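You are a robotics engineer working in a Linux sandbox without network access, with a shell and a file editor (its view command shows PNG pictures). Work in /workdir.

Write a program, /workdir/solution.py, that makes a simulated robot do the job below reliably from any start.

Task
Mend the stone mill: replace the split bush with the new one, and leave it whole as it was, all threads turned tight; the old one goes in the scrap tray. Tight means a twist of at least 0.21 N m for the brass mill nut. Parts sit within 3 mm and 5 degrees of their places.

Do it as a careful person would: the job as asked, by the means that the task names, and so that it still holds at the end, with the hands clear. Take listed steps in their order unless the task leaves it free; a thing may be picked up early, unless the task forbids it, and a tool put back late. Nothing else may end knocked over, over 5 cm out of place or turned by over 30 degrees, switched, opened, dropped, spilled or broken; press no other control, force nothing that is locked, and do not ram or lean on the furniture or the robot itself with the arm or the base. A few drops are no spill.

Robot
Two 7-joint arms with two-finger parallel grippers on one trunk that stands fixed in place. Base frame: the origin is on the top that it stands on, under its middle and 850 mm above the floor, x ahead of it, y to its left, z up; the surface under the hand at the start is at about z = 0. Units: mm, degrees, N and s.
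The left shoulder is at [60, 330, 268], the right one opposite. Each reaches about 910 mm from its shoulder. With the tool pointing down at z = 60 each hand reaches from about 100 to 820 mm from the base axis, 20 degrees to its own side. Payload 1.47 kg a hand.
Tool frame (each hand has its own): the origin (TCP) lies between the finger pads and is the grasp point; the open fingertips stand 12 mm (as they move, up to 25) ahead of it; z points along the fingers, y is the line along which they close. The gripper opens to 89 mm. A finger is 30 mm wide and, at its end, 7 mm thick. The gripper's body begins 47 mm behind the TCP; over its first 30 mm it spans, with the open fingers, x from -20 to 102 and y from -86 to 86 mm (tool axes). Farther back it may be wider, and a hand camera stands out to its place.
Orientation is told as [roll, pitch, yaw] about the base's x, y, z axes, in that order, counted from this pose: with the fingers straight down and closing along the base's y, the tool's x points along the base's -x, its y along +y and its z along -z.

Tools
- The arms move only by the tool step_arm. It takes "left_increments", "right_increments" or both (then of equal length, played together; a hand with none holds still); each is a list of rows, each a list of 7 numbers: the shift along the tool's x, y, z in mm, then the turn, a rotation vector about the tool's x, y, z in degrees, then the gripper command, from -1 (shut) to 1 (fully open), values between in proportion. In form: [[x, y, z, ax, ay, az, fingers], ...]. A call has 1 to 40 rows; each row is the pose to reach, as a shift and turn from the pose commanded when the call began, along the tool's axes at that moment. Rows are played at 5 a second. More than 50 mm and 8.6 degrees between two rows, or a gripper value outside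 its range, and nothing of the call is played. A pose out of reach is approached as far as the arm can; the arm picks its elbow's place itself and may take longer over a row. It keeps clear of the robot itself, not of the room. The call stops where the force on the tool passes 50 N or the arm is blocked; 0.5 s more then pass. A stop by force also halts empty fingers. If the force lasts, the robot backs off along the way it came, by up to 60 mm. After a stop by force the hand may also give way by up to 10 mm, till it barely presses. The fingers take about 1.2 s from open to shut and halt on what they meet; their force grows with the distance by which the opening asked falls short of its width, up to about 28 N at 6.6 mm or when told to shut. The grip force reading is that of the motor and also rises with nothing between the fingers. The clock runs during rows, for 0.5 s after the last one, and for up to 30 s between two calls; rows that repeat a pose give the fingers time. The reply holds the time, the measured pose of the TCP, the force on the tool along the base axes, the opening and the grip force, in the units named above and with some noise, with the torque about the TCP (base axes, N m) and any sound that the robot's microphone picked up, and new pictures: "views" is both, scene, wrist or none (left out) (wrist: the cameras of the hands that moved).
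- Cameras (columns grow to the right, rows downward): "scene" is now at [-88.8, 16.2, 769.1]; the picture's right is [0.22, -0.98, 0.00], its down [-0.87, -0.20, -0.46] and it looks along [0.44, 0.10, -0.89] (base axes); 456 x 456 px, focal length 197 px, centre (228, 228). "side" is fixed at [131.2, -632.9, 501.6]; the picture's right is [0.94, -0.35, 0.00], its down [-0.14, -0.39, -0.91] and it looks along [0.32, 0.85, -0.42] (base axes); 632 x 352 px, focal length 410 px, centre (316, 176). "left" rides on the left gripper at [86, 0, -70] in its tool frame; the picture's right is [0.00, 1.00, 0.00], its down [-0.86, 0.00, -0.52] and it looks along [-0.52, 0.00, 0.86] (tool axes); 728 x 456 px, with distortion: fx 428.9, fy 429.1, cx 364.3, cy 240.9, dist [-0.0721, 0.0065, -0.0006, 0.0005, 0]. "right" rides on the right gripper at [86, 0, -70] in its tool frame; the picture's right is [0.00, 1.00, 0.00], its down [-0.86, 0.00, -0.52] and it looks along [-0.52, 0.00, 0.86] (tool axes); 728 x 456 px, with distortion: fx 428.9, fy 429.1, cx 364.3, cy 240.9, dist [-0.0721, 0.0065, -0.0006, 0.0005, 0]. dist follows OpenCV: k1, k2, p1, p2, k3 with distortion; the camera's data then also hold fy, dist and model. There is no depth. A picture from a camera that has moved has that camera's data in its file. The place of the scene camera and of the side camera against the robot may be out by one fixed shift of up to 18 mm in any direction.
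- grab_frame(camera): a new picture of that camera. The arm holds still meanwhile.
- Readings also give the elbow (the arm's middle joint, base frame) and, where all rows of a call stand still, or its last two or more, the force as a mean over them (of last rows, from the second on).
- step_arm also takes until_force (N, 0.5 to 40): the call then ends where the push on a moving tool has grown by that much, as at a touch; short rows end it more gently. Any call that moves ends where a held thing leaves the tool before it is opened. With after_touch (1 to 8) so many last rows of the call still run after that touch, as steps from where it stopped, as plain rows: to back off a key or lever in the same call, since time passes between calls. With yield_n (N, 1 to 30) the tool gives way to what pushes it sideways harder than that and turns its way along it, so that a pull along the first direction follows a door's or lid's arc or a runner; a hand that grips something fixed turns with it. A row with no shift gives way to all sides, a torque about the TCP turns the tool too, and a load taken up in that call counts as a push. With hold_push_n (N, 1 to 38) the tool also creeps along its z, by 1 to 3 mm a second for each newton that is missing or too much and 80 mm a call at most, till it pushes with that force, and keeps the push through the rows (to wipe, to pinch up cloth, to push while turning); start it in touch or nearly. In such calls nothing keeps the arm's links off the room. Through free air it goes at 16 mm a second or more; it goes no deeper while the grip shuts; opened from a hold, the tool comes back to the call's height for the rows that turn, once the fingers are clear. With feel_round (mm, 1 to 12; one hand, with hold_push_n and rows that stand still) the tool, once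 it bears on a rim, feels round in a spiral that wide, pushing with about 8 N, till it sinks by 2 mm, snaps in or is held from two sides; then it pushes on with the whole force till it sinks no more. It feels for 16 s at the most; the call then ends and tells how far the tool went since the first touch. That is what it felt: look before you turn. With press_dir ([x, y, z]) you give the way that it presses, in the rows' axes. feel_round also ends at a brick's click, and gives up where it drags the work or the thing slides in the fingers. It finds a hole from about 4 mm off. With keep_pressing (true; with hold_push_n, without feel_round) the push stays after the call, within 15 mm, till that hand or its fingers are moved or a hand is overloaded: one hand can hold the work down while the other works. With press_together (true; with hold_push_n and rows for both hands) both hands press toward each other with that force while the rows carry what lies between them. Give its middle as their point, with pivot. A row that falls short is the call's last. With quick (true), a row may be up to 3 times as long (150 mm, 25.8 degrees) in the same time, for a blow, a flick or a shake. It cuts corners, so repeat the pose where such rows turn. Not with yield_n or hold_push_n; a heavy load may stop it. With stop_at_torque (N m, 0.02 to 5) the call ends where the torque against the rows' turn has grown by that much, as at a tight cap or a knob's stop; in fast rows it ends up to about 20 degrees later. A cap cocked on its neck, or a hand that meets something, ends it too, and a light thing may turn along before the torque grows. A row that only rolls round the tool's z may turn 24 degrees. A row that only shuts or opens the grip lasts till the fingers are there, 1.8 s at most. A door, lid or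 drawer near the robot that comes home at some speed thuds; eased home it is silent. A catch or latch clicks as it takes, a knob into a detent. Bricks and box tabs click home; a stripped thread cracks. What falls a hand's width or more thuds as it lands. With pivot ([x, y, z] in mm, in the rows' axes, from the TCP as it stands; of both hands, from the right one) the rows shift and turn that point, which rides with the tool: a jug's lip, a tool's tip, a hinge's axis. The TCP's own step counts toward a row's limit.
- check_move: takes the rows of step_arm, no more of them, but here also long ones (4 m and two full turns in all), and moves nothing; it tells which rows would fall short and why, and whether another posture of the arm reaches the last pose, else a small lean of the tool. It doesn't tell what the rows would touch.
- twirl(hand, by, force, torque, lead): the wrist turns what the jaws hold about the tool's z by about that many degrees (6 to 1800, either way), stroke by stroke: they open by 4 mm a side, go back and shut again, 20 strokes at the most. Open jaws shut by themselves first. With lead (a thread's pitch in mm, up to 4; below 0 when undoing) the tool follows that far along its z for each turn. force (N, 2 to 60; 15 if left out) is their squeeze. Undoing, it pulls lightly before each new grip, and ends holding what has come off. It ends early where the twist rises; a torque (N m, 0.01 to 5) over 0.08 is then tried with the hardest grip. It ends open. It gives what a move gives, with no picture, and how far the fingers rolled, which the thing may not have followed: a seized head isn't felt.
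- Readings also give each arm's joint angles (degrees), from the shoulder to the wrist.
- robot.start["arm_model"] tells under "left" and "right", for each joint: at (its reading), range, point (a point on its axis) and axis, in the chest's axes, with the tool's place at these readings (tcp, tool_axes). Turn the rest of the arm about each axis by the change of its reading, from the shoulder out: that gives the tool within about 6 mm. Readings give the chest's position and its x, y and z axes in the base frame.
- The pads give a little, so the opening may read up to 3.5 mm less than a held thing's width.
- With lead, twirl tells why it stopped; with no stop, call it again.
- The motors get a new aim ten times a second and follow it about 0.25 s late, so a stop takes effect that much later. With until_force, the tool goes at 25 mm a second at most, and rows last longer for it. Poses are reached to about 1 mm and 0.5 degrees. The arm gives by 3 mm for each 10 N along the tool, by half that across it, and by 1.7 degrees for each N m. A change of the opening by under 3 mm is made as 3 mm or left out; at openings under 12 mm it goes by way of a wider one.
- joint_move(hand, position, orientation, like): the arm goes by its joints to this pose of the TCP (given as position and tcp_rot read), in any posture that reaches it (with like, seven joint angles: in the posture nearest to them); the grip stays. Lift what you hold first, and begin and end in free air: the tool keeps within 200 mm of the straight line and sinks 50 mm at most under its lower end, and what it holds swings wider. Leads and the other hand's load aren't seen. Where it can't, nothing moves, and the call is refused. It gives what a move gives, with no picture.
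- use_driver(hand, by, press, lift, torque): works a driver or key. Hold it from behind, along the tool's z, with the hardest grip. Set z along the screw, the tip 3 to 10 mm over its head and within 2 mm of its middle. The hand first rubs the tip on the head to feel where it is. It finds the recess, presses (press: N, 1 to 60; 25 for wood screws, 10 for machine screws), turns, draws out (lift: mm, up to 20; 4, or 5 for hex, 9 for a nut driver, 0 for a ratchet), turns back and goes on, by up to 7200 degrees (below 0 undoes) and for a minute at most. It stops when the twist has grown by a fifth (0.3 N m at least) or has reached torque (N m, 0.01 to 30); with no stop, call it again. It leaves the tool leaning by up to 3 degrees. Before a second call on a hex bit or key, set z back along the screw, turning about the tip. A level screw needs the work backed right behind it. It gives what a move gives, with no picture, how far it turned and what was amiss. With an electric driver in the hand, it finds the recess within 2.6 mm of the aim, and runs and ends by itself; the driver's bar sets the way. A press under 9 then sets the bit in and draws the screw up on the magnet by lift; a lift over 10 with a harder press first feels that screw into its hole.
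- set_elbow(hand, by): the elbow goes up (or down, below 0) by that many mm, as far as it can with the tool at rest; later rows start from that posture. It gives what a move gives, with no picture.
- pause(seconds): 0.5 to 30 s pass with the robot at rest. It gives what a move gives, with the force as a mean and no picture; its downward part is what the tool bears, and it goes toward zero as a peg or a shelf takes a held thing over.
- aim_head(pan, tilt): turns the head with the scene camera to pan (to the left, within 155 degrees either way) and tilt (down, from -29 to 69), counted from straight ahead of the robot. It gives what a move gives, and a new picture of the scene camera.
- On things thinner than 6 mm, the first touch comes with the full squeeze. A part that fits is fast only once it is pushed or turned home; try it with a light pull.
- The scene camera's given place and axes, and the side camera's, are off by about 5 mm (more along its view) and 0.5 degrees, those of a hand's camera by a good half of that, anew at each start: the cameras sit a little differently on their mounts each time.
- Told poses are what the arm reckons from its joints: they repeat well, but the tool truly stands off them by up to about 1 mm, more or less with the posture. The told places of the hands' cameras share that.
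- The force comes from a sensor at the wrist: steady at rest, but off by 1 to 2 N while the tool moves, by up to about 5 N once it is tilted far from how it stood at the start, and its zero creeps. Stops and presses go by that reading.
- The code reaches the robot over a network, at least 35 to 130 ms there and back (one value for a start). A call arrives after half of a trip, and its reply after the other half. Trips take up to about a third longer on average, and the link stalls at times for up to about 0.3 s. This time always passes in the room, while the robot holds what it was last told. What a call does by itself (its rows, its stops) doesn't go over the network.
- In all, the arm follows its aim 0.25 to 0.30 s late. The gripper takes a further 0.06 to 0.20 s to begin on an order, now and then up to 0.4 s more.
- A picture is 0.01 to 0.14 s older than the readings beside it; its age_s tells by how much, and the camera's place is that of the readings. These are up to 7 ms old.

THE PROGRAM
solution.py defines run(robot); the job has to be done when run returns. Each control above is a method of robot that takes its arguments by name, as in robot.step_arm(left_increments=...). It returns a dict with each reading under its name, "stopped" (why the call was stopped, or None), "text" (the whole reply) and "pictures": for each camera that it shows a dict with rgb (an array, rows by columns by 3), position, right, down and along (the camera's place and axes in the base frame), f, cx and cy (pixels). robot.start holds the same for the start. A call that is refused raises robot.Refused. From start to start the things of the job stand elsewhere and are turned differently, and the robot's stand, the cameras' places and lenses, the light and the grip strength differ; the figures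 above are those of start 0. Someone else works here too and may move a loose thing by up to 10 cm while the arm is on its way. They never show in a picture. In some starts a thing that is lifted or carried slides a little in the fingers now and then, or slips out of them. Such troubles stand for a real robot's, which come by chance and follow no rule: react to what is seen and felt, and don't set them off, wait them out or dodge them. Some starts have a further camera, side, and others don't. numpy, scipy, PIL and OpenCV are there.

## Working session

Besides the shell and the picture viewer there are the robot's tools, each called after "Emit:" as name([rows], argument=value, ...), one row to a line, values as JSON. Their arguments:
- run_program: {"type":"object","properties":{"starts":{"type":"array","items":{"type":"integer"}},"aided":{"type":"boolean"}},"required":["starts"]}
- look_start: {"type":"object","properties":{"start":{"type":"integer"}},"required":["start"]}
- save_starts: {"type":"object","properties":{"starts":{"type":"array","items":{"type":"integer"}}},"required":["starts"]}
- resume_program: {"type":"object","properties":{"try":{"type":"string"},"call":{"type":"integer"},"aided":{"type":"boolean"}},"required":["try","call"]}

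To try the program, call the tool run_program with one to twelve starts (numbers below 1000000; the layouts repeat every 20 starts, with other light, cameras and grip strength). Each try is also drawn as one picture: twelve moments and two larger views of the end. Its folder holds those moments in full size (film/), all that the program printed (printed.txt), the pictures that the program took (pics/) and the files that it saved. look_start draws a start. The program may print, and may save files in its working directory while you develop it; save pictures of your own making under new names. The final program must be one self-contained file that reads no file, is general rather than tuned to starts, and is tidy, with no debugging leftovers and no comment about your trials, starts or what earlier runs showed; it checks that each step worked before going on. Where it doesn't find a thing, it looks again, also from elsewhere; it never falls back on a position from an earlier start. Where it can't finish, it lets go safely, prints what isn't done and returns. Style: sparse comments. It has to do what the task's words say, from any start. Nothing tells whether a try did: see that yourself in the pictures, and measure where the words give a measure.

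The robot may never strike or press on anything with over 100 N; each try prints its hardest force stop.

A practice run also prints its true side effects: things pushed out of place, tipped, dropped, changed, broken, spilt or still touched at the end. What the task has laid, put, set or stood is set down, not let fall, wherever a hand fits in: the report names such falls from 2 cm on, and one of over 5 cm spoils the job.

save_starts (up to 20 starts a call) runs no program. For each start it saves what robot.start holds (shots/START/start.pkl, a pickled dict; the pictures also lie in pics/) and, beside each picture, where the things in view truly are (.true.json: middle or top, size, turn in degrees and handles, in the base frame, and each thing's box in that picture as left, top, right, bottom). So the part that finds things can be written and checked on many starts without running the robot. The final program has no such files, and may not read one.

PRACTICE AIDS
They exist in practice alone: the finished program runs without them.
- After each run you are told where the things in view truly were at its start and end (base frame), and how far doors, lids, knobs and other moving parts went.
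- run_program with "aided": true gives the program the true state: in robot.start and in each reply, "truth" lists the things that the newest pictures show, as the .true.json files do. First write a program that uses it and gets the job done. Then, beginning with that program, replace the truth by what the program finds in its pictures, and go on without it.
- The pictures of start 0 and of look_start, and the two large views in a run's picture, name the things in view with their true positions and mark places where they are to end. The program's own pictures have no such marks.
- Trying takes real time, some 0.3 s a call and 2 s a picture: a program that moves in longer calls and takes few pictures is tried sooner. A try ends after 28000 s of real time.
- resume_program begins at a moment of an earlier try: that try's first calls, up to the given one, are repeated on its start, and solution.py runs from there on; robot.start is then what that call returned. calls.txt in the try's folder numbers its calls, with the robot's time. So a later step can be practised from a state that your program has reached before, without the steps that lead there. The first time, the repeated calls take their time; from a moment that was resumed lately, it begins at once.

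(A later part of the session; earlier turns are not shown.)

Emit:
run_program(starts=[40,41,42,43,44,45,46,47,48,49,50,51], aided=true)

```text
start 40: the program ran to its end; ended at 1034 s after 629 calls; force stops 0; side effects: none; picture: runs/012_start40/film.png
truly, at the start (base frame, mm): stone mill bed middle [335.0, 96.0, 68.0], turned -90.0 degrees; new bush middle [255.0, 383.0, 36.0], turned -90.0 degrees; top millstone middle [335.0, 132.0, 93.0], turned -90.0 degrees; brass mill nut middle [335.0, 113.0, 126.0], turned -90.0 degrees; split bush middle [335.0, 113.0, 88.0], turned -90.0 degrees; mill scrap top [334.0, -130.0, 12.0], turned -90.0 degrees; stone mill leaflet middle [583.0, 9.0, 133.0], turned -90.0 degrees; market dial scale pan middle [637.0, 343.0, 203.0], slid to 0.0 (shut 0.0, open 16.0); mill board middle [335.0, 113.0, 4.0], turned -90.0 degrees; scrap tray middle [334.0, -130.0, 21.0], turned -90.0 degrees; label printer print button middle [510.0, 495.0, 78.0], slid to -0.0 (shut 0.0, open 2.0); label printer roll cover middle [583.0, 520.0, 104.0], turned to -0.0 degrees (shut 0.0, open 100.0); cookie can lid middle [265.0, 485.0, 2.0], turned 90.0 degrees; market dial scale middle [634.0, 343.0, 85.0], turned -91.0 degrees; impulse bag sealer press arm middle [550.0, -364.0, 132.0], turned to -24.0 degrees (shut -24.0, open 0.0)
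truly, at the end (base frame, mm): stone mill bed middle [335.0, 96.0, 68.0], turned -90.0 degrees; new bush middle [335.0, 113.0, 88.0], turned -112.0 degrees; top millstone middle [335.0, 132.0, 93.0], turned -90.0 degrees; brass mill nut middle [335.0, 113.0, 126.0], turned 146.0 degrees; split bush middle [334.0, -129.0, 40.0], turned -128.0 degrees; mill scrap top [334.0, -130.0, 12.0], turned -90.0 degrees; cookie can lid middle [270.0, 700.0, 102.0], turned 90.0 degrees; can seamer chuck middle [470.0, 820.0, 190.0], turned to -0.0 degrees (shut 0.0, open 360.0); can seamer lifting lever middle [478.0, 720.0, 124.0], turned to 0.0 degrees (shut 0.0, open 50.0); can seamer middle [505.0, 820.0, 150.0], turned -90.0 degrees; empty cookie can middle [270.0, 590.0, 50.0], turned 90.0 degrees; label printer print button middle [510.0, 495.0, 78.0], slid to -0.0 (shut 0.0, open 2.0); full cookie can middle [270.0, 700.0, 50.0], turned 90.0 degrees; impulse bag sealer film dial middle [499.0, -545.0, 56.0], turned to 0.0 degrees (shut 0.0, open 90.0); label printer roll cover middle [583.0, 520.0, 104.0], turned to -0.0 degrees (shut 0.0, open 100.0); impulse bag sealer press arm middle [550.0, -364.0, 132.0], turned to -24.0 degrees (shut -24.0, open 0.0)
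truly, parts that move: market dial scale pan slides from 0 (shut) to 16 (open) mm: 0 at the start, 0 to 0 on the way, 0 at the end; label printer print button slides from 0 (shut) to 2 (open) mm: -0 at the start, -0 to -0 on the way, -0 at the end; label printer roll cover turns from 0 (shut) to 100 (open) degrees: -0 at the start, -0 to -0 on the way, -0 at the end; impulse bag sealer press arm turns from -24 (shut) to 0 (open) degrees: -24 at the start, -24 to -24 on the way, -24 at the end; can seamer chuck turns from 0 (shut) to 360 (open) degrees: -0 at the start, -0 to -0 on the way, -0 at the end; can seamer lifting lever turns from 0 (shut) to 50 (open) degrees: 0 at the start, 0 to 0 on the way, 0 at the end; impulse bag sealer film dial turns from 0 (shut) to 90 (open) degrees: 0 at the start, 0 to 0 on the way, 0 at the end
t208 INJECTED drop of nut off 75 [288.1 173.0 146.0]
t212 Trying again: the nut slipped out of the fingers
t410 INJECTED drop of new bush on 70 [314.2 180.5 85.7]
t413 Trying again: the new bush slipped out of the fingers
t489 Trying again: the new bush does not stay in sight
t563 Trying again: the new bush does not stay in sight
t637 Trying again: the new bush does not stay in sight
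t716 Trying again: the new bush does not stay in sight
t1034 The mill is mended.
t1034 real 3286 calls 629 pics 100

start 41: the program ran to its end; ended at 1051 s after 552 calls; force stops 0; side effects: none; picture: runs/012_start41/film.png
truly, at the start (base frame, mm): stone mill bed middle [250.0, 70.0, 68.0], turned -93.0 degrees; new bush middle [187.0, 361.0, 36.0], turned -93.0 degrees; top millstone middle [252.0, 105.0, 93.0], turned -93.0 degrees; brass mill nut middle [251.0, 87.0, 126.0], turned -93.0 degrees; mill scrap top [237.0, -156.0, 12.0], turned -93.0 degrees; market dial scale pan middle [519.0, 343.0, 203.0], slid to 0.0 (shut 0.0, open 16.0); stone mill leaflet middle [526.0, 11.0, 133.0], turned -93.0 degrees; market dial scale middle [516.0, 343.0, 85.0], turned -93.0 degrees; label printer print button middle [460.0, 495.0, 78.0], slid to -0.0 (shut 0.0, open 2.0); label printer roll cover middle [533.0, 520.0, 104.0], turned to -0.0 degrees (shut 0.0, open 100.0); label printer middle [482.0, 520.0, 51.0], turned -90.0 degrees; mill board middle [251.0, 87.0, 4.0], turned -93.0 degrees; cookie can lid middle [215.0, 485.0, 2.0], turned 90.0 degrees; impulse bag sealer press arm middle [500.0, -364.0, 132.0], turned to -24.0 degrees (shut -24.0, open 0.0); scrap tray middle [237.0, -156.0, 21.0], turned -93.0 degrees
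truly, at the end (base frame, mm): stone mill bed middle [250.0, 70.0, 68.0], turned -93.0 degrees; new bush middle [187.0, 361.0, 36.0], turned -93.0 degrees; top millstone middle [302.0, 262.0, 41.0], turned -93.0 degrees; brass mill nut middle [169.0, -32.0, 18.0], turned 175.0 degrees; split bush middle [247.0, 18.0, 66.0], turned -97.0 degrees; mill scrap top [237.0, -156.0, 12.0], turned -93.0 degrees; can seamer chuck middle [420.0, 820.0, 190.0], turned to -0.0 degrees (shut 0.0, open 360.0); can seamer lifting lever middle [428.0, 720.0, 124.0], turned to 0.0 degrees (shut 0.0, open 50.0); cookie can lid middle [220.0, 700.0, 102.0], turned 90.0 degrees; can seamer middle [455.0, 820.0, 150.0], turned -90.0 degrees; market dial scale pan middle [519.0, 343.0, 203.0], slid to 0.0 (shut 0.0, open 16.0); label printer roll cover middle [533.0, 520.0, 104.0], turned to -0.0 degrees (shut 0.0, open 100.0); impulse bag sealer film dial middle [449.0, -545.0, 56.0], turned to 0.0 degrees (shut 0.0, open 90.0); empty cookie can middle [220.0, 590.0, 50.0], turned 90.0 degrees; cashew cookie middle [220.0, 700.0, 43.0], turned 90.0 degrees; impulse bag sealer press arm middle [500.0, -364.0, 132.0], turned to -24.0 degrees (shut -24.0, open 0.0)
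truly, parts that move: market dial scale pan slides from 0 (shut) to 16 (open) mm: 0 at the start, 0 to 0 on the way, 0 at the end; label printer print button slides from 0 (shut) to 2 (open) mm: -0 at the start, -0 to -0 on the way, -0 at the end; label printer roll cover turns from 0 (shut) to 100 (open) degrees: -0 at the start, -0 to -0 on the way, -0 at the end; impulse bag sealer press arm turns from -24 (shut) to 0 (open) degrees: -24 at the start, -24 to -24 on the way, -24 at the end; can seamer start button slides from 0 (shut) to 2 (open) mm: -0 at the start, -0 to -0 on the way, -0 at the end; can seamer chuck turns from 0 (shut) to 360 (open) degrees: -0 at the start, -0 to -0 on the way, -0 at the end; can seamer lifting lever turns from 0 (shut) to 50 (open) degrees: 0 at the start, 0 to 0 on the way, 0 at the end; impulse bag sealer film dial turns from 0 (shut) to 90 (open) degrees: 0 at the start, 0 to 0 on the way, 0 at the end
t194 INJECTED drop of nut off 70 [211.3 29.6 127.2]
t197 Trying again: the nut slipped out of the fingers
t311 Trying again: the stone slipped out of the fingers
t374 Trying again: the old bush slipped out of the fingers
t415 INJECTED drop of old bush off 70 [246.6 17.7 81.0]
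t418 Trying again: the old bush slipped out of the fingers
t492 Trying again: the old bush is nowhere to be seen
t592 Trying again: the old bush is nowhere to be seen
t692 Trying again: the old bush is nowhere to be seen
t783 Trying again: the old bush is nowhere to be seen
t874 Trying again: the old bush is nowhere to be seen
t1037 Trying again: the left hand cannot get at the old bush
t1052 Not done: put the split bush in the scrap tray; fit the new bush; put the top stone back; screw the nut on tight
t1052 real 3248 calls 552 pics 104

start 42: the program ran to its end; ended at 706 s after 542 calls; force stops 0; side effects: none; picture: runs/012_start42/film.png
truly, at the start (base frame, mm): stone mill bed middle [265.0, 15.0, 68.0], turned -90.0 degrees; new bush middle [185.0, 302.0, 36.0], turned -90.0 degrees; top millstone middle [265.0, 51.0, 93.0], turned -90.0 degrees; brass mill nut middle [265.0, 32.0, 126.0], turned -90.0 degrees; mill scrap top [265.0, -211.0, 12.0], turned -90.0 degrees; market dial scale pan middle [544.0, 375.0, 203.0], slid to 0.0 (shut 0.0, open 16.0); stone mill leaflet middle [553.0, 58.0, 133.0], turned -93.0 degrees; impulse bag sealer press arm middle [550.0, -314.0, 132.0], turned to -24.0 degrees (shut -24.0, open 0.0); market dial scale middle [541.0, 375.0, 85.0], turned -89.0 degrees; scrap tray middle [265.0, -211.0, 21.0], turned -90.0 degrees; mill board middle [265.0, 32.0, 4.0], turned -90.0 degrees
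truly, at the end (base frame, mm): stone mill bed middle [266.0, 15.0, 68.0], turned -90.0 degrees; new bush middle [186.0, 302.0, 36.0], turned -90.0 degrees; top millstone middle [244.0, 241.0, 41.0], turned -90.0 degrees; brass mill nut middle [445.0, 136.0, 10.0], turned 64.0 degrees; split bush middle [267.0, 31.0, 88.0], turned -90.0 degrees; mill scrap top [265.0, -211.0, 12.0], turned -90.0 degrees; can seamer lifting lever middle [477.0, 770.0, 124.0], turned to 0.0 degrees (shut 0.0, open 50.0); market dial scale pan middle [544.0, 375.0, 203.0], slid to 0.0 (shut 0.0, open 16.0); empty cookie can middle [270.0, 640.0, 50.0], turned 90.0 degrees; label printer roll cover middle [583.0, 570.0, 104.0], turned to -0.0 degrees (shut 0.0, open 100.0); impulse bag sealer film dial middle [499.0, -495.0, 56.0], turned to 0.0 degrees (shut 0.0, open 90.0); full cookie can middle [270.0, 750.0, 50.0], turned 90.0 degrees; can seamer middle [505.0, 870.0, 150.0], turned -90.0 degrees; ribbon reel middle [470.0, -650.0, 11.0], turned 90.0 degrees
truly, parts that move: market dial scale pan slides from 0 (shut) to 16 (open) mm: 0 at the start, 0 to 0 on the way, 0 at the end; impulse bag sealer press arm turns from -24 (shut) to 0 (open) degrees: -24 at the start, -24 to -24 on the way, -24 at the end; can seamer lifting lever turns from 0 (shut) to 50 (open) degrees: 0 at the start, 0 to 0 on the way, 0 at the end; can seamer chuck turns from 0 (shut) to 360 (open) degrees: -0 at the start, -0 to -0 on the way, -0 at the end; label printer print button slides from 0 (shut) to 2 (open) mm: -0 at the start, -0 to -0 on the way, -0 at the end; label printer roll cover turns from 0 (shut) to 100 (open) degrees: -0 at the start, -0 to -0 on the way, -0 at the end; impulse bag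 sealer film dial turns from 0 (shut) to 90 (open) degrees: 0 at the start, 0 to 0 on the way, 0 at the end
t209 INJECTED drop of nut off 135 [314.0 157.8 114.6]
t212 Trying again: the nut slipped out of the fingers
t358 Trying again: the nut is nowhere to be seen
t409 Trying again: the nut is nowhere to be seen
t470 Trying again: the nut is nowhere to be seen
t522 Trying again: the nut is nowhere to be seen
t584 Trying again: the nut is nowhere to be seen
t637 Trying again: the nut is nowhere to be seen
t699 Trying again: the nut is nowhere to be seen
t706 Not done: take off the nut; take off the top stone; put the split bush in the scrap tray; fit the new bush; put the top stone back; screw the nut on tight
t706 real 2071 calls 542 pics 113

start 43: the program ran to its end; ended at 799 s after 433 calls; force stops 0; side effects: none; picture: runs/012_start43/film.png
truly, at the start (base frame, mm): stone mill bed middle [305.0, 69.0, 68.0], turned -99.0 degrees; new bush middle [268.0, 365.0, 36.0], turned -99.0 degrees; top millstone middle [310.0, 104.0, 93.0], turned -99.0 degrees; brass mill nut middle [307.0, 86.0, 126.0], turned -99.0 degrees; split bush middle [307.0, 86.0, 88.0], turned -99.0 degrees; mill scrap top [271.0, -154.0, 12.0], turned -99.0 degrees; market dial scale pan middle [648.0, 330.0, 203.0], slid to -0.0 (shut 0.0, open 16.0); label printer print button middle [510.0, 495.0, 78.0], slid to -0.0 (shut 0.0, open 2.0); label printer roll cover middle [583.0, 520.0, 104.0], turned to -0.0 degrees (shut 0.0, open 100.0); label printer middle [532.0, 520.0, 51.0], turned -90.0 degrees; stone mill leaflet middle [584.0, 9.0, 133.0], turned -89.0 degrees; label printer plug middle [731.0, 480.0, 130.0], turned -90.0 degrees; market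 dial scale middle [645.0, 329.0, 85.0], turned -88.0 degrees; can seamer lifting lever middle [478.0, 720.0, 124.0], turned to 0.0 degrees (shut 0.0, open 50.0); scrap tray middle [271.0, -154.0, 21.0], turned -99.0 degrees; mill board middle [307.0, 86.0, 4.0], turned -99.0 degrees
truly, at the end (base frame, mm): stone mill bed middle [305.0, 68.0, 68.0], turned -99.0 degrees; new bush middle [307.0, 86.0, 88.0], turned -123.0 degrees; top millstone middle [311.0, 104.0, 93.0], turned -98.0 degrees; brass mill nut middle [254.0, 33.0, 52.0], turned 155.0 degrees; split bush middle [273.0, -154.0, 40.0], turned -113.0 degrees; mill scrap top [271.0, -155.0, 12.0], turned -99.0 degrees; can seamer lifting lever middle [478.0, 720.0, 124.0], turned to 0.0 degrees (shut 0.0, open 50.0); can seamer middle [505.0, 820.0, 150.0], turned -90.0 degrees; empty cookie can middle [270.0, 590.0, 50.0], turned 90.0 degrees; label printer print button middle [510.0, 495.0, 78.0], slid to -0.0 (shut 0.0, open 2.0); full cookie can middle [270.0, 700.0, 50.0], turned 90.0 degrees; impulse bag sealer film dial middle [499.0, -545.0, 56.0], turned to 0.0 degrees (shut 0.0, open 90.0); label printer roll cover middle [583.0, 520.0, 104.0], turned to -0.0 degrees (shut 0.0, open 100.0); impulse bag sealer press arm middle [550.0, -364.0, 132.0], turned to -24.0 degrees (shut -24.0, open 0.0); wafer rolls bag middle [320.0, -439.0, 13.0]; cookie can lid middle [265.0, 485.0, 2.0], turned 90.0 degrees
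truly, parts that move: market dial scale pan slides from 0 (shut) to 16 (open) mm: -0 at the start, -0 to -0 on the way, -0 at the end; label printer print button slides from 0 (shut) to 2 (open) mm: -0 at the start, -0 to -0 on the way, -0 at the end; label printer roll cover turns from 0 (shut) to 100 (open) degrees: -0 at the start, -0 to -0 on the way, -0 at the end; can seamer lifting lever turns from 0 (shut) to 50 (open) degrees: 0 at the start, 0 to 0 on the way, 0 at the end; impulse bag sealer press arm turns from -24 (shut) to 0 (open) degrees: -24 at the start, -24 to -24 on the way, -24 at the end; impulse bag sealer film dial turns from 0 (shut) to 90 (open) degrees: 0 at the start, 0 to 0 on the way, 0 at the end
t417 INJECTED drop of nut on 70 [262.1 30.0 123.5]
t420 Trying again: the nut slipped out of the fingers
t478 Trying again: the fingers met something on their way to the nut
t530 Trying again: the fingers met something on their way to the nut
t579 Trying again: the fingers met something on their way to the nut
t631 Trying again: the fingers met something on their way to the nut
t684 Trying again: the fingers met something on their way to the nut
t739 Trying again: the fingers met something on their way to the nut
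t792 Trying again: the fingers met something on their way to the nut
t799 Not done: screw the nut on tight
t799 real 2349 calls 433 pics 75

start 44: the program ran to its end; ended at 701 s after 324 calls; force stops 0; side effects: none; picture: runs/012_start44/film.png
truly, at the start (base frame, mm): stone mill bed middle [246.0, -30.0, 68.0], turned -89.0 degrees; new bush middle [160.0, 255.0, 36.0], turned -89.0 degrees; top millstone middle [246.0, 6.0, 93.0], turned -89.0 degrees; brass mill nut middle [246.0, -13.0, 126.0], turned -89.0 degrees; mill scrap top [252.0, -256.0, 12.0], turned -89.0 degrees; market dial scale pan middle [593.0, 268.0, 203.0], slid to 0.0 (shut 0.0, open 16.0); stone mill leaflet middle [554.0, -47.0, 133.0], turned -92.0 degrees; scrap tray middle [252.0, -256.0, 21.0], turned -89.0 degrees; impulse bag sealer press arm middle [550.0, -414.0, 132.0], turned to -24.0 degrees (shut -24.0, open 0.0); market dial scale middle [590.0, 268.0, 85.0], turned -91.0 degrees; mill board middle [246.0, -13.0, 4.0], turned -89.0 degrees
truly, at the end (base frame, mm): stone mill bed middle [247.0, -29.0, 68.0], turned -89.0 degrees; new bush middle [160.0, 255.0, 36.0], turned -89.0 degrees; top millstone middle [292.0, 237.0, 41.0], turned -89.0 degrees; brass mill nut middle [241.0, 135.0, 18.0], turned -5.0 degrees; split bush middle [248.0, -82.0, 66.0], turned -123.0 degrees; mill scrap top [252.0, -256.0, 12.0], turned -89.0 degrees; cookie can lid middle [270.0, 650.0, 102.0], turned 90.0 degrees; can seamer lifting lever middle [478.0, 670.0, 124.0], turned to 0.0 degrees (shut 0.0, open 50.0); can seamer middle [505.0, 770.0, 150.0], turned -90.0 degrees; cashew cookie middle [270.0, 650.0, 43.0], turned 90.0 degrees;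 full cookie can middle [270.0, 650.0, 50.0], turned 90.0 degrees; empty cookie can middle [270.0, 540.0, 50.0], turned 90.0 degrees; impulse bag sealer film dial middle [499.0, -595.0, 56.0], turned to 0.0 degrees (shut 0.0, open 90.0); impulse bag sealer press arm middle [550.0, -414.0, 132.0], turned to -24.0 degrees (shut -24.0, open 0.0); cashew cookie middle [270.0, 650.0, 8.0], turned 90.0 degrees; wafer rolls bag middle [319.0, -489.0, 13.0]
truly, parts that move: market dial scale pan slides from 0 (shut) to 16 (open) mm: 0 at the start, 0 to 0 on the way, 0 at the end; impulse bag sealer press arm turns from -24 (shut) to 0 (open) degrees: -24 at the start, -24 to -24 on the way, -24 at the end; can seamer chuck turns from 0 (shut) to 360 (open) degrees: -0 at the start, -0 to -0 on the way, -0 at the end; can seamer lifting lever turns from 0 (shut) to 50 (open) degrees: 0 at the start, 0 to 0 on the way, 0 at the end; label printer print button slides from 0 (shut) to 2 (open) mm: -0 at the start, -0 to -0 on the way, -0 at the end; can seamer turntable turns from 0 (shut) to 360 (open) degrees: -0 at the start, -0 to -0 on the way, -0 at the end; impulse bag sealer film dial turns from 0 (shut) to 90 (open) degrees: 0 at the start, 0 to 0 on the way, 0 at the end; label printer roll cover turns from 0 (shut) to 100 (open) degrees: -0 at the start, -0 to -0 on the way, -0 at the end
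t257 INJECTED drop of old bush off 70 [247.5 -82.3 82.0]
t260 Trying again: the old bush slipped out of the fingers
t330 Trying again: the old bush is nowhere to be seen
t446 Trying again: the old bush is nowhere to be seen
t537 Trying again: the right hand cannot get at the old bush
t572 Trying again: the left hand cannot get at the old bush
t606 Trying again: the right hand cannot get at the old bush
t645 Trying again: the left hand cannot get at the old bush
t682 Trying again: the right hand cannot get at the old bush
t701 Not done: put the split bush in the scrap tray; fit the new bush; put the top stone back; screw the nut on tight
t701 real 2172 calls 324 pics 55

start 45: the program ran to its end; ended at 1117 s after 740 calls; force stops 0; side effects: none; picture: runs/012_start45/film.png
truly, at the start (base frame, mm): stone mill bed middle [276.0, -4.0, 68.0], turned -91.0 degrees; new bush middle [201.0, 284.0, 36.0], turned -91.0 degrees; top millstone middle [276.0, 31.0, 93.0], turned -91.0 degrees; brass mill nut middle [276.0, 13.0, 126.0], turned -91.0 degrees; mill scrap top [272.0, -230.0, 12.0], turned -91.0 degrees; market dial scale pan middle [559.0, 287.0, 203.0], slid to 0.0 (shut 0.0, open 16.0); stone mill leaflet middle [548.0, -50.0, 133.0], turned -89.0 degrees; market dial scale middle [556.0, 286.0, 85.0], turned -79.0 degrees; mill board middle [276.0, 13.0, 4.0], turned -91.0 degrees; scrap tray middle [272.0, -230.0, 21.0], turned -91.0 degrees; label printer print button middle [510.0, 445.0, 78.0], slid to -0.0 (shut 0.0, open 2.0)
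truly, at the end (base frame, mm): stone mill bed middle [275.0, -4.0, 68.0], turned -91.0 degrees; new bush middle [275.0, 13.0, 88.0], turned -112.0 degrees; top millstone middle [276.0, 32.0, 93.0], turned -91.0 degrees; brass mill nut middle [275.0, 13.0, 126.0], turned 15.0 degrees; split bush middle [272.0, -228.0, 40.0], turned -117.0 degrees; mill scrap top [272.0, -230.0, 12.0], turned -91.0 degrees; cookie can lid middle [270.0, 650.0, 102.0], turned 90.0 degrees; can seamer lifting lever middle [478.0, 670.0, 124.0], turned to 0.0 degrees (shut 0.0, open 50.0); can seamer middle [505.0, 770.0, 150.0], turned -90.0 degrees; cashew cookie middle [270.0, 650.0, 43.0], turned 90.0 degrees; full cookie can middle [270.0, 650.0, 50.0], turned 90.0 degrees; empty cookie can middle [270.0, 540.0, 50.0], turned 90.0 degrees; impulse bag sealer film dial middle [499.0, -595.0, 56.0], turned to 0.0 degrees (shut 0.0, open 90.0); impulse bag sealer press arm middle [550.0, -414.0, 132.0], turned to -24.0 degrees (shut -24.0, open 0.0); wafer rolls bag middle [320.0, -489.0, 13.0]; can seamer turntable middle [470.0, 770.0, 58.0], turned to -0.0 degrees (shut 0.0, open 360.0)
truly, parts that move: market dial scale pan slides from 0 (shut) to 16 (open) mm: 0 at the start, 0 to 1.7 on the way, -0 at the end; label printer print button slides from 0 (shut) to 2 (open) mm: -0 at the start, -0 to -0 on the way, -0 at the end; can seamer start button slides from 0 (shut) to 2 (open) mm: -0 at the start, -0 to -0 on the way, -0 at the end; can seamer lifting lever turns from 0 (shut) to 50 (open) degrees: 0 at the start, 0 to 0 on the way, 0 at the end; can seamer turntable turns from 0 (shut) to 360 (open) degrees: -0 at the start, -0 to -0 on the way, -0 at the end; label printer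 roll cover turns from 0 (shut) to 100 (open) degrees: -0 at the start, -0 to -0 on the way, -0 at the end; impulse bag sealer film dial turns from 0 (shut) to 90 (open) degrees: 0 at the start, 0 to 0 on the way, 0 at the end; impulse bag sealer press arm turns from -24 (shut) to 0 (open) degrees: -24 at the start, -24 to -24 on the way, -24 at the end
t208 Trying again: the nut slipped out of the fingers
t268 Trying again: the nut slipped out of the fingers
t464 Trying again: the stone slipped out of the fingers
t629 Trying again: the stone slipped out of the fingers
t701 INJECTED drop of nut on 135 [322.8 140.2 111.3]
t704 Trying again: the nut slipped out of the fingers
t761 Trying again: the nut slipped out of the fingers
t814 Trying again: the nut cannot be brought to its place
t1117 The mill is mended.
t1117 real 3689 calls 740 pics 88

start 46: the program ran to its end; ended at 901 s after 424 calls; force stops 0; side effects: none; picture: runs/012_start46/film.png
truly, at the start (base frame, mm): stone mill bed middle [286.0, 82.0, 68.0], turned -93.0 degrees; new bush middle [222.0, 373.0, 36.0], turned -93.0 degrees; top millstone middle [288.0, 118.0, 93.0], turned -93.0 degrees; brass mill nut middle [287.0, 99.0, 126.0], turned -93.0 degrees; split bush middle [287.0, 99.0, 88.0], turned -93.0 degrees; mill scrap top [273.0, -144.0, 12.0], turned -93.0 degrees; stone mill leaflet middle [541.0, 8.0, 133.0], turned -91.0 degrees; market dial scale pan middle [599.0, 332.0, 203.0], slid to 0.0 (shut 0.0, open 16.0); market dial scale middle [596.0, 332.0, 85.0], turned -95.0 degrees; label printer print button middle [510.0, 495.0, 78.0], slid to -0.0 (shut 0.0, open 2.0); cookie can lid middle [265.0, 485.0, 2.0], turned 90.0 degrees; label printer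 roll cover middle [583.0, 520.0, 104.0], turned to -0.0 degrees (shut 0.0, open 100.0); mill board middle [287.0, 99.0, 4.0], turned -93.0 degrees; empty cookie can middle [270.0, 590.0, 50.0], turned 90.0 degrees; scrap tray middle [273.0, -144.0, 21.0], turned -93.0 degrees; label printer middle [532.0, 520.0, 51.0], turned -90.0 degrees
truly, at the end (base frame, mm): stone mill bed middle [287.0, 83.0, 68.0], turned -93.0 degrees; new bush middle [288.0, 100.0, 88.0], turned -157.0 degrees; top millstone middle [243.0, 301.0, 41.0], turned -92.0 degrees; brass mill nut middle [242.0, 40.0, 48.0], turned 158.0 degrees; split bush middle [274.0, -144.0, 40.0], turned -113.0 degrees; mill scrap top [274.0, -143.0, 12.0], turned -93.0 degrees; can seamer lifting lever middle [478.0, 720.0, 124.0], turned to 0.0 degrees (shut 0.0, open 50.0); can seamer middle [505.0, 820.0, 150.0], turned -90.0 degrees; empty cookie can middle [270.0, 590.0, 50.0], turned 90.0 degrees; impulse bag sealer film dial middle [499.0, -545.0, 56.0], turned to 0.0 degrees (shut 0.0, open 90.0); label printer roll cover middle [583.0, 520.0, 104.0], turned to -0.0 degrees (shut 0.0, open 100.0); impulse bag sealer press arm middle [550.0, -364.0, 132.0], turned to -24.0 degrees (shut -24.0, open 0.0); market dial scale pan middle [599.0, 332.0, 203.0], slid to 0.0 (shut 0.0, open 16.0); wafer rolls bag middle [320.0, -439.0, 13.0]; cookie can lid middle [265.0, 485.0, 2.0], turned 90.0 degrees
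truly, parts that move: market dial scale pan slides from 0 (shut) to 16 (open) mm: 0 at the start, 0 to 0 on the way, 0 at the end; label printer print button slides from 0 (shut) to 2 (open) mm: -0 at the start, -0 to -0 on the way, -0 at the end; label printer roll cover turns from 0 (shut) to 100 (open) degrees: -0 at the start, -0 to -0 on the way, -0 at the end; impulse bag sealer press arm turns from -24 (shut) to 0 (open) degrees: -24 at the start, -24 to -24 on the way, -24 at the end; can seamer lifting lever turns from 0 (shut) to 50 (open) degrees: 0 at the start, 0 to 0 on the way, 0 at the end; impulse bag sealer film dial turns from 0 (shut) to 90 (open) degrees: 0 at the start, 0 to 0 on the way, 0 at the end
t306 INJECTED drop of new bush on 30 [280.4 130.3 149.5]
t309 Trying again: the new bush slipped out of the fingers
t386 Trying again: the stone slipped out of the fingers
t465 INJECTED drop of nut on 80 [243.7 36.3 116.8]
t468 Trying again: the nut slipped out of the fingers
t598 Trying again: the right hand cannot get at the nut
t656 Trying again: the left hand cannot get at the nut
t707 Trying again: the right hand cannot get at the nut
t754 Trying again: the left hand cannot get at the nut
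t790 Trying again: the right hand cannot get at the nut
t829 Trying again: the left hand cannot get at the nut
t875 Trying again: the right hand cannot get at the nut
t901 Not done: screw the nut on tight
t901 real 2786 calls 424 pics 46

start 47: the program ran to its end; ended at 764 s after 448 calls; force stops 0; side effects: none; picture: runs/012_start47/film.png
truly, at the start (base frame, mm): stone mill bed middle [285.0, -30.0, 68.0], turned -92.0 degrees; new bush middle [214.0, 260.0, 36.0], turned -92.0 degrees; top millstone middle [286.0, 6.0, 93.0], turned -92.0 degrees; brass mill nut middle [285.0, -13.0, 126.0], turned -92.0 degrees; mill scrap top [277.0, -255.0, 12.0], turned -92.0 degrees; market dial scale pan middle [561.0, 274.0, 203.0], slid to 0.0 (shut 0.0, open 16.0); stone mill leaflet middle [564.0, -49.0, 133.0], turned -93.0 degrees; scrap tray middle [277.0, -255.0, 21.0], turned -92.0 degrees; mill board middle [285.0, -13.0, 4.0], turned -92.0 degrees; market dial scale middle [558.0, 274.0, 85.0], turned -91.0 degrees; impulse bag sealer press arm middle [550.0, -414.0, 132.0], turned to -24.0 degrees (shut -24.0, open 0.0)
truly, at the end (base frame, mm): stone mill bed middle [284.0, -31.0, 68.0], turned -92.0 degrees; new bush middle [285.0, -14.0, 88.0], turned -104.0 degrees; top millstone middle [284.0, 5.0, 93.0], turned -91.0 degrees; brass mill nut middle [285.0, -14.0, 126.0], turned -88.0 degrees; split bush middle [279.0, -255.0, 40.0], turned -144.0 degrees; mill scrap top [277.0, -256.0, 12.0], turned -92.0 degrees; can seamer chuck middle [470.0, 770.0, 190.0], turned to -0.0 degrees (shut 0.0, open 360.0); cookie can lid middle [270.0, 650.0, 102.0], turned 90.0 degrees; can seamer lifting lever middle [478.0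, 670.0, 124.0], turned to 0.0 degrees (shut 0.0, open 50.0); can seamer middle [505.0, 770.0, 150.0], turned -90.0 degrees; cashew cookie middle [270.0, 650.0, 43.0], turned 90.0 degrees; full cookie can middle [270.0, 650.0, 50.0], turned 90.0 degrees; empty cookie can middle [270.0, 540.0, 50.0], turned 90.0 degrees; impulse bag sealer film dial middle [499.0, -595.0, 56.0], turned to 0.0 degrees (shut 0.0, open 90.0); impulse bag sealer press arm middle [550.0, -414.0, 132.0], turned to -24.0 degrees (shut -24.0, open 0.0); wafer rolls bag middle [320.0, -489.0, 13.0]
truly, parts that move: market dial scale pan slides from 0 (shut) to 16 (open) mm: 0 at the start, 0 to 0 on the way, 0 at the end; impulse bag sealer press arm turns from -24 (shut) to 0 (open) degrees: -24 at the start, -24 to -24 on the way, -24 at the end; can seamer chuck turns from 0 (shut) to 360 (open) degrees: -0 at the start, -0 to -0 on the way, -0 at the end; can seamer lifting lever turns from 0 (shut) to 50 (open) degrees: 0 at the start, 0 to 0 on the way, 0 at the end; label printer print button slides from 0 (shut) to 2 (open) mm: -0 at the start, -0 to -0 on the way, -0 at the end; can seamer turntable turns from 0 (shut) to 360 (open) degrees: -0 at the start, -0 to -0 on the way, -0 at the end; label printer roll cover turns from 0 (shut) to 100 (open) degrees: -0 at the start, -0 to -0 on the way, -0 at the end; impulse bag sealer film dial turns from 0 (shut) to 90 (open) degrees: 0 at the start, 0 to 0 on the way, 0 at the end
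t321 INJECTED drop of new bush on 170 [241.9 151.4 84.0]
t325 Trying again: the new bush slipped out of the fingers
t449 INJECTED drop of nut on 60 [283.8 44.7 148.2]
t453 Trying again: the nut slipped out of the fingers
t764 The mill is mended.
t764 real 2655 calls 448 pics 58

start 48: the program ran to its end; ended at 632 s after 389 calls; force stops 0; side effects: none; picture: runs/012_start48/film.png
truly, at the start (base frame, mm): stone mill bed middle [262.0, -54.0, 68.0], turned -88.0 degrees; new bush middle [172.0, 230.0, 36.0], turned -88.0 degrees; top millstone middle [261.0, -19.0, 93.0], turned -88.0 degrees; brass mill nut middle [261.0, -37.0, 126.0], turned -88.0 degrees; mill scrap top [270.0, -280.0, 12.0], turned -88.0 degrees; market dial scale pan middle [607.0, 248.0, 203.0], slid to 0.0 (shut 0.0, open 16.0); stone mill leaflet middle [524.0, -94.0, 133.0], turned -96.0 degrees; market dial scale middle [603.0, 248.0, 85.0], turned -93.0 degrees; mill board middle [262.0, -37.0, 4.0], turned -88.0 degrees; label printer print button middle [510.0, 395.0, 78.0], slid to -0.0 (shut 0.0, open 2.0); scrap tray middle [270.0, -280.0, 21.0], turned -88.0 degrees
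truly, at the end (base frame, mm): stone mill bed middle [263.0, -54.0, 68.0], turned -88.0 degrees; new bush middle [263.0, -37.0, 88.0], turned -156.0 degrees; top millstone middle [263.0, -18.0, 93.0], turned -88.0 degrees; brass mill nut middle [262.0, -37.0, 126.0], turned -161.0 degrees; split bush middle [271.0, -280.0, 40.0], turned -132.0 degrees; mill scrap top [270.0, -280.0, 12.0], turned -88.0 degrees; can seamer start button middle [417.0, 760.0, 240.0], slid to -0.0 (shut 0.0, open 2.0); can seamer chuck middle [470.0, 720.0, 190.0], turned to -0.0 degrees (shut 0.0, open 360.0); cookie can lid middle [270.0, 600.0, 102.0], turned 90.0 degrees; can seamer lifting lever middle [478.0, 620.0, 124.0], turned to 0.0 degrees (shut 0.0, open 50.0); can seamer middle [505.0, 720.0, 150.0], turned -90.0 degrees; cashew cookie middle [270.0, 600.0, 43.0], turned 90.0 degrees; impulse bag sealer press arm middle [550.0, -464.0, 132.0], turned to -24.0 degrees (shut -24.0, open 0.0); full cookie can middle [270.0, 600.0, 50.0], turned 90.0 degrees; empty cookie can middle [270.0, 490.0, 50.0], turned 90.0 degrees; can seamer turntable middle [470.0, 720.0, 58.0], turned to -0.0 degrees (shut 0.0, open 360.0)
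truly, parts that move: market dial scale pan slides from 0 (shut) to 16 (open) mm: 0 at the start, 0 to 0 on the way, 0 at the end; label printer print button slides from 0 (shut) to 2 (open) mm: -0 at the start, -0 to -0 on the way, -0 at the end; can seamer start button slides from 0 (shut) to 2 (open) mm: -0 at the start, -0 to -0 on the way, -0 at the end; can seamer chuck turns from 0 (shut) to 360 (open) degrees: -0 at the start, -0 to -0 on the way, -0 at the end; can seamer lifting lever turns from 0 (shut) to 50 (open) degrees: 0 at the start, 0 to 0 on the way, 0 at the end; can seamer turntable turns from 0 (shut) to 360 (open) degrees: -0 at the start, -0 to -0 on the way, -0 at the end; impulse bag sealer press arm turns from -24 (shut) to 0 (open) degrees: -24 at the start, -24 to -24 on the way, -24 at the end; impulse bag sealer film dial turns from 0 (shut) to 90 (open) degrees: 0 at the start, 0 to 0 on the way, 0 at the end
t195 INJECTED drop of nut off 60 [281.4 19.3 148.7]
t198 Trying again: the nut slipped out of the fingers
t356 INJECTED drop of new bush on 50 [246.1 9.9 101.1]
t358 Trying again: the new bush slipped out of the fingers
t632 The mill is mended.
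t632 real 2017 calls 389 pics 50

start 49: the program ran to its end; ended at 659 s after 271 calls; force stops 0; side effects: none; picture: runs/012_start49/film.png
truly, at the start (base frame, mm): stone mill bed middle [318.0, 81.0, 68.0], turned -91.0 degrees; new bush middle [241.0, 369.0, 36.0], turned -91.0 degrees; top millstone middle [318.0, 117.0, 93.0], turned -91.0 degrees; brass mill nut middle [318.0, 98.0, 126.0], turned -91.0 degrees; mill scrap top [315.0, -145.0, 12.0], turned -91.0 degrees; can seamer start button middle [416.0, 860.0, 240.0], slid to -0.0 (shut 0.0, open 2.0); cookie can lid middle [270.0, 700.0, 102.0], turned 90.0 degrees; can seamer chuck middle [470.0, 820.0, 190.0], turned to -0.0 degrees (shut 0.0, open 360.0); can seamer lifting lever middle [478.0, 720.0, 124.0], turned to 0.0 degrees (shut 0.0, open 50.0); full cookie can middle [270.0, 700.0, 50.0], turned 90.0 degrees; empty cookie can middle [270.0, 590.0, 50.0], turned 90.0 degrees; stone mill leaflet middle [587.0, 1.0, 133.0], turned -89.0 degrees; can seamer middle [505.0, 820.0, 150.0], turned -90.0 degrees; can seamer turntable middle [470.0, 820.0, 58.0], turned to -0.0 degrees (shut 0.0, open 360.0); mill board middle [318.0, 98.0, 4.0], turned -91.0 degrees; scrap tray middle [315.0, -145.0, 21.0], turned -91.0 degrees
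truly, at the end (base frame, mm): stone mill bed middle [317.0, 81.0, 68.0], turned -91.0 degrees; new bush middle [241.0, 369.0, 36.0], turned -91.0 degrees; top millstone middle [367.0, 297.0, 41.0], turned -91.0 degrees; brass mill nut middle [241.0, 224.0, 18.0], turned 54.0 degrees; split bush middle [316.0, 37.0, 66.0], turned -130.0 degrees; mill scrap top [315.0, -145.0, 12.0], turned -91.0 degrees; cookie can lid middle [270.0, 700.0, 102.0], turned 90.0 degrees; can seamer lifting lever middle [478.0, 720.0, 124.0], turned to 0.0 degrees (shut 0.0, open 50.0); can seamer middle [505.0, 820.0, 150.0], turned -90.0 degrees; empty cookie can middle [270.0, 590.0, 50.0], turned 90.0 degrees; label printer print button middle [510.0, 495.0, 78.0], slid to -0.0 (shut 0.0, open 2.0); full cookie can middle [270.0, 700.0, 50.0], turned 90.0 degrees; impulse bag sealer film dial middle [499.0, -545.0, 56.0], turned to 0.0 degrees (shut 0.0, open 90.0); label printer roll cover middle [583.0, 520.0, 104.0], turned to -0.0 degrees (shut 0.0, open 100.0); market dial scale pan middle [584.0, 341.0, 203.0], slid to 0.0 (shut 0.0, open 16.0); impulse bag sealer press arm middle [550.0, -364.0, 132.0], turned to -24.0 degrees (shut -24.0, open 0.0)
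truly, parts that move: can seamer start button slides from 0 (shut) to 2 (open) mm: -0 at the start, -0 to -0 on the way, -0 at the end; can seamer chuck turns from 0 (shut) to 360 (open) degrees: -0 at the start, -0 to -0 on the way, -0 at the end; can seamer lifting lever turns from 0 (shut) to 50 (open) degrees: 0 at the start, 0 to 0 on the way, 0 at the end; can seamer turntable turns from 0 (shut) to 360 (open) degrees: -0 at the start, -0 to -0 on the way, -0 at the end; market dial scale pan slides from 0 (shut) to 16 (open) mm: 0 at the start, 0 to 0 on the way, 0 at the end; label printer print button slides from 0 (shut) to 2 (open) mm: -0 at the start, -0 to -0 on the way, -0 at the end; label printer roll cover turns from 0 (shut) to 100 (open) degrees: -0 at the start, -0 to -0 on the way, -0 at the end; impulse bag sealer film dial turns from 0 (shut) to 90 (open) degrees: 0 at the start, 0 to 0 on the way, 0 at the end
t273 INJECTED drop of old bush off 90 [315.4 6.7 81.8]
t276 Trying again: the old bush slipped out of the fingers
t360 Trying again: the old bush is nowhere to be seen
t450 Trying again: the left hand cannot get at the old bush
t489 Trying again: the right hand cannot get at the old bush
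t528 Trying again: the left hand cannot get at the old bush
t564 Trying again: the right hand cannot get at the old bush
t599 Trying again: the left hand cannot get at the old bush
t643 Trying again: the right hand cannot get at the old bush
t659 Not done: put the split bush in the scrap tray; fit the new bush; put the top stone back; screw the nut on tight
t659 real 2020 calls 271 pics 40

start 50: the program ran to its end; ended at 839 s after 533 calls; force stops 0; side effects: none; picture: runs/012_start50/film.png
truly, at the start (base frame, mm): stone mill bed middle [260.0, -10.0, 68.0], turned -88.0 degrees; new bush middle [172.0, 274.0, 36.0], turned -88.0 degrees; top millstone middle [259.0, 25.0, 93.0], turned -88.0 degrees; brass mill nut middle [260.0, 7.0, 126.0], turned -88.0 degrees; mill scrap top [267.0, -236.0, 12.0], turned -88.0 degrees; market dial scale pan middle [514.0, 234.0, 203.0], slid to 0.0 (shut 0.0, open 16.0); stone mill leaflet middle [511.0, -84.0, 133.0], turned -91.0 degrees; market dial scale middle [510.0, 234.0, 85.0], turned -92.0 degrees; scrap tray middle [267.0, -236.0, 21.0], turned -88.0 degrees; mill board middle [260.0, 7.0, 4.0], turned -88.0 degrees; label printer print button middle [460.0, 395.0, 78.0], slid to -0.0 (shut 0.0, open 2.0); impulse bag sealer press arm middle [500.0, -464.0, 132.0], turned to -24.0 degrees (shut -24.0, open 0.0); label printer roll cover middle [533.0, 420.0, 104.0], turned to -0.0 degrees (shut 0.0, open 100.0); label printer middle [482.0, 420.0, 51.0], turned -90.0 degrees; label printer plug middle [681.0, 380.0, 130.0], turned -90.0 degrees; cookie can lid middle [215.0, 385.0, 2.0], turned 90.0 degrees
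truly, at the end (base frame, mm): stone mill bed middle [262.0, -10.0, 68.0], turned -88.0 degrees; new bush middle [261.0, 8.0, 88.0], turned -64.0 degrees; top millstone middle [261.0, 27.0, 93.0], turned -88.0 degrees; brass mill nut middle [261.0, 7.0, 126.0], turned -11.0 degrees; split bush middle [268.0, -234.0, 40.0], turned -126.0 degrees; mill scrap top [268.0, -236.0, 12.0], turned -88.0 degrees; can seamer lifting lever middle [428.0, 620.0, 124.0], turned to 0.0 degrees (shut 0.0, open 50.0); can seamer middle [455.0, 720.0, 150.0], turned -90.0 degrees; cookie can lid middle [220.0, 600.0, 102.0], turned 90.0 degrees; impulse bag sealer press arm middle [500.0, -464.0, 132.0], turned to -24.0 degrees (shut -24.0, open 0.0); impulse bag sealer film dial middle [449.0, -645.0, 56.0], turned to 0.0 degrees (shut 0.0, open 90.0); can seamer turntable middle [420.0, 720.0, 58.0], turned to -0.0 degrees (shut 0.0, open 360.0); empty cookie can middle [220.0, 490.0, 50.0], turned 90.0 degrees; label printer roll cover middle [533.0, 420.0, 104.0], turned to -0.0 degrees (shut 0.0, open 100.0); wafer rolls bag middle [270.0, -539.0, 13.0]; label printer print button middle [460.0, 395.0, 78.0], slid to -0.0 (shut 0.0, open 2.0)
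truly, parts that move: market dial scale pan slides from 0 (shut) to 16 (open) mm: 0 at the start, 0 to 0 on the way, -0 at the end; label printer print button slides from 0 (shut) to 2 (open) mm: -0 at the start, -0 to -0 on the way, -0 at the end; impulse bag sealer press arm turns from -24 (shut) to 0 (open) degrees: -24 at the start, -24 to -24 on the way, -24 at the end; label printer roll cover turns from 0 (shut) to 100 (open) degrees: -0 at the start, -0 to -0 on the way, -0 at the end; can seamer chuck turns from 0 (shut) to 360 (open) degrees: -0 at the start, -0 to -0 on the way, -0 at the end; can seamer lifting lever turns from 0 (shut) to 50 (open) degrees: 0 at the start, 0 to 0 on the way, 0 at the end; can seamer turntable turns from 0 (shut) to 360 (open) degrees: -0 at the start, -0 to -0 on the way, -0 at the end; impulse bag sealer film dial turns from 0 (shut) to 90 (open) degrees: 0 at the start, 0 to 0 on the way, 0 at the end
t208 INJECTED drop of nut off 130 [246.9 137.1 130.9]
t211 Trying again: the nut slipped out of the fingers
t407 Trying again: the nut did not touch down
t512 INJECTED drop of new bush on 78 [237.2 82.6 82.9]
t515 Trying again: the new bush slipped out of the fingers
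t839 The mill is mended.
t839 real 3021 calls 533 pics 64

start 51: the program ran to its end; ended at 640 s after 401 calls; force stops 0; side effects: none; picture: runs/012_start51/film.png
truly, at the start (base frame, mm): stone mill bed middle [254.0, -29.0, 68.0], turned -88.0 degrees; new bush middle [166.0, 255.0, 36.0], turned -88.0 degrees; top millstone middle [253.0, 6.0, 93.0], turned -88.0 degrees; brass mill nut middle [253.0, -12.0, 126.0], turned -88.0 degrees; mill scrap top [261.0, -255.0, 12.0], turned -88.0 degrees; impulse bag sealer press arm middle [550.0, -414.0, 132.0], turned to -24.0 degrees (shut -24.0, open 0.0); scrap tray middle [261.0, -255.0, 21.0], turned -88.0 degrees; stone mill leaflet middle [576.0, -44.0, 133.0], turned -86.0 degrees; market dial scale pan middle [634.0, 288.0, 203.0], slid to -0.0 (shut 0.0, open 16.0); impulse bag sealer middle [500.0, -450.0, 43.0], turned -90.0 degrees; wafer rolls bag middle [320.0, -489.0, 13.0]; mill board middle [253.0, -12.0, 4.0], turned -88.0 degrees; market dial scale middle [631.0, 288.0, 85.0], turned -85.0 degrees
truly, at the end (base frame, mm): stone mill bed middle [256.0, -31.0, 68.0], turned -88.0 degrees; new bush middle [256.0, -13.0, 88.0], turned -111.0 degrees; top millstone middle [256.0, 6.0, 93.0], turned -88.0 degrees; brass mill nut middle [256.0, -14.0, 126.0], turned -5.0 degrees; split bush middle [264.0, -256.0, 40.0], turned -128.0 degrees; mill scrap top [262.0, -256.0, 12.0], turned -88.0 degrees; cookie can lid middle [270.0, 650.0, 102.0], turned 90.0 degrees; can seamer lifting lever middle [478.0, 670.0, 124.0], turned to 0.0 degrees (shut 0.0, open 50.0); can seamer middle [505.0, 770.0, 150.0], turned -90.0 degrees; cashew cookie middle [270.0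, 650.0, 43.0], turned 90.0 degrees; full cookie can middle [270.0, 650.0, 50.0], turned 90.0 degrees; empty cookie can middle [270.0, 540.0, 50.0], turned 90.0 degrees; impulse bag sealer film dial middle [499.0, -595.0, 56.0], turned to 0.0 degrees (shut 0.0, open 90.0); impulse bag sealer press arm middle [550.0, -414.0, 132.0], turned to -24.0 degrees (shut -24.0, open 0.0); wafer rolls bag middle [320.0, -489.0, 13.0]; can seamer turntable middle [470.0, 770.0, 58.0], turned to -0.0 degrees (shut 0.0, open 360.0)
truly, parts that move: impulse bag sealer press arm turns from -24 (shut) to 0 (open) degrees: -24 at the start, -24 to -24 on the way, -24 at the end; market dial scale pan slides from 0 (shut) to 16 (open) mm: -0 at the start, -0 to -0 on the way, -0 at the end; can seamer lifting lever turns from 0 (shut) to 50 (open) degrees: 0 at the start, 0 to 0 on the way, 0 at the end; label printer print button slides from 0 (shut) to 2 (open) mm: -0 at the start, -0 to -0 on the way, -0 at the end; can seamer turntable turns from 0 (shut) to 360 (open) degrees: -0 at the start, -0 to -0 on the way, -0 at the end; label printer roll cover turns from 0 (shut) to 100 (open) degrees: -0 at the start, -0 to -0 on the way, -0 at the end; impulse bag sealer film dial turns from 0 (shut) to 90 (open) degrees: 0 at the start, 0 to 0 on the way, 0 at the end
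t199 INJECTED drop of nut off 18 [246.1 3.7 150.5]
t202 Trying again: the nut slipped out of the fingers
t416 INJECTED drop of stone on 70 [272.4 56.7 149.5]
t419 Trying again: the stone slipped out of the fingers
t640 The mill is mended.
t640 real 2157 calls 401 pics 43
```

```bash
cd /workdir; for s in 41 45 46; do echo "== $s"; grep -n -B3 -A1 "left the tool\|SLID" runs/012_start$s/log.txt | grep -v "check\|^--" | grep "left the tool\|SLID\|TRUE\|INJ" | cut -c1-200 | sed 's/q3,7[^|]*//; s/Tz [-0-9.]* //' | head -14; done
```

```text
== 41
179-!! INJECTED drop of nut off 70 [211.3 29.6 127.2]
181-        TRUE nut [211 30 48] yaw 177.0 tilt 0 foot 38.0
182:        SLID nut [-0.6 0.4 89.1] tilt 0
274-        TRUE stone [251 105 94] yaw -93.0 tilt 0 foot 61.0
275-        TRUE old [250 86 88] yaw -93.0 tilt 0 foot 60.0
276:   #196 t311 r pick/lift/_follow/follow until=12 [250.0 87.3 144.3] [0.2 0.1 -92.9] F [0.0 0.1 -0.3] gap 27.7 
277-        TRUE stone [251 104 93] yaw -93.0 tilt 0 foot 60.0
278:        SLID stone [-1.4 -0.5 25.5] tilt 0
336-        TRUE old [250 87 88] yaw -98.0 tilt 0 foot 60.0
338-        TRUE old [250 87 90] yaw -98.0 tilt 0 foot 62.0
339:   #237 t374 r pick/lift/_follow/follow until=12 [249.0 86.6 180.8] [-0.2 -0.1 -120.0] F [0.4 0.1 -0.1] gap 0.0 
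340-        TRUE old [250 86 88] yaw -102.0 tilt 0 foot 60.0
341:        SLID old [-0.3 1.4 71.9] tilt 0
381-!! INJECTED drop of old bush off 70 [246.6 17.7 81.0]
== 45
175-        TRUE nut [276 14 160] yaw 157.0 tilt 0 foot 150.0
178:   #129 t208 r carry/travel/_follow/follow  [275.6 79.3 176.8] [-0.1 0.0 -42.4] F [-0.1 0.3 0.0] gap 0.0 
179-        TRUE nut [276 65 103] yaw 122.0 tilt 26 foot 85.0
180:        SLID nut [-9.8 -10.4 55.4] tilt 26
222-        TRUE nut [276 65 126] yaw 122.0 tilt 27 foot 108.0
224:   #162 t268 r carry/travel/_follow/follow  [275.0 171.1 57.8] [0.1 11.1 -104.6] F [-0.5 0.3 -0.4] gap 0.0 
225-        TRUE nut [273 134 22] yaw 72.0 tilt 84 foot 2.0
226:        SLID nut [-42.5 7.0 9.8] tilt 84
383-        TRUE stone [276 31 94] yaw -91.0 tilt 0 foot 60.0
384-        TRUE old [276 12 88] yaw -91.0 tilt 0 foot 60.0
385:   #278 t464 r pick/lift/_follow/follow until=12 [276.5 14.8 211.4] [0.0 0.5 -91.2] F [-0.3 0.3 -0.1] gap 32.8 
386-        TRUE stone [273 32 93] yaw -86.0 tilt 0 foot 60.0
387-        TRUE old [276 13 88] yaw -82.0 tilt 0 foot 60.0
388:        SLID stone [-2.4 -4.0 92.0] tilt 0
== 46
217-        TRUE old [288 99 88] yaw -93.0 tilt 0 foot 60.0
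219-        TRUE stone [289 118 182] yaw -93.0 tilt 5 foot 144.0
220:        SLID stone [0.1 0.3 3.2] tilt 5
291-!! INJECTED drop of new bush on 30 [280.4 130.3 149.5]
293-        TRUE new [281 130 88] yaw -166.0 tilt 0 foot 60.0
294:        SLID new [0.1 -0.2 89.0] tilt 0
369-        TRUE stone [332 286 66] yaw -93.0 tilt 0 foot 33.0
371:   #242 t386 r carry/travel/_follow/follow  [328.0 260.4 138.7] [0.1 0.6 -93.6] F [0.4 -1.0 0.4] gap 9.9 
372-        TRUE stone [331 288 41] yaw -95.0 tilt 0 foot 8.0
373:        SLID stone [8.8 0.7 71.4] tilt 0
450-!! INJECTED drop of nut on 80 [243.7 36.3 116.8]
452-        TRUE nut [242 40 48] yaw 158.0 tilt 180 foot 38.0
453:        SLID nut [3.2 2.8 78.0] tilt 180
504-        TRUE stone [243 300 60] yaw -92.0 tilt 7 foot 19.0
```

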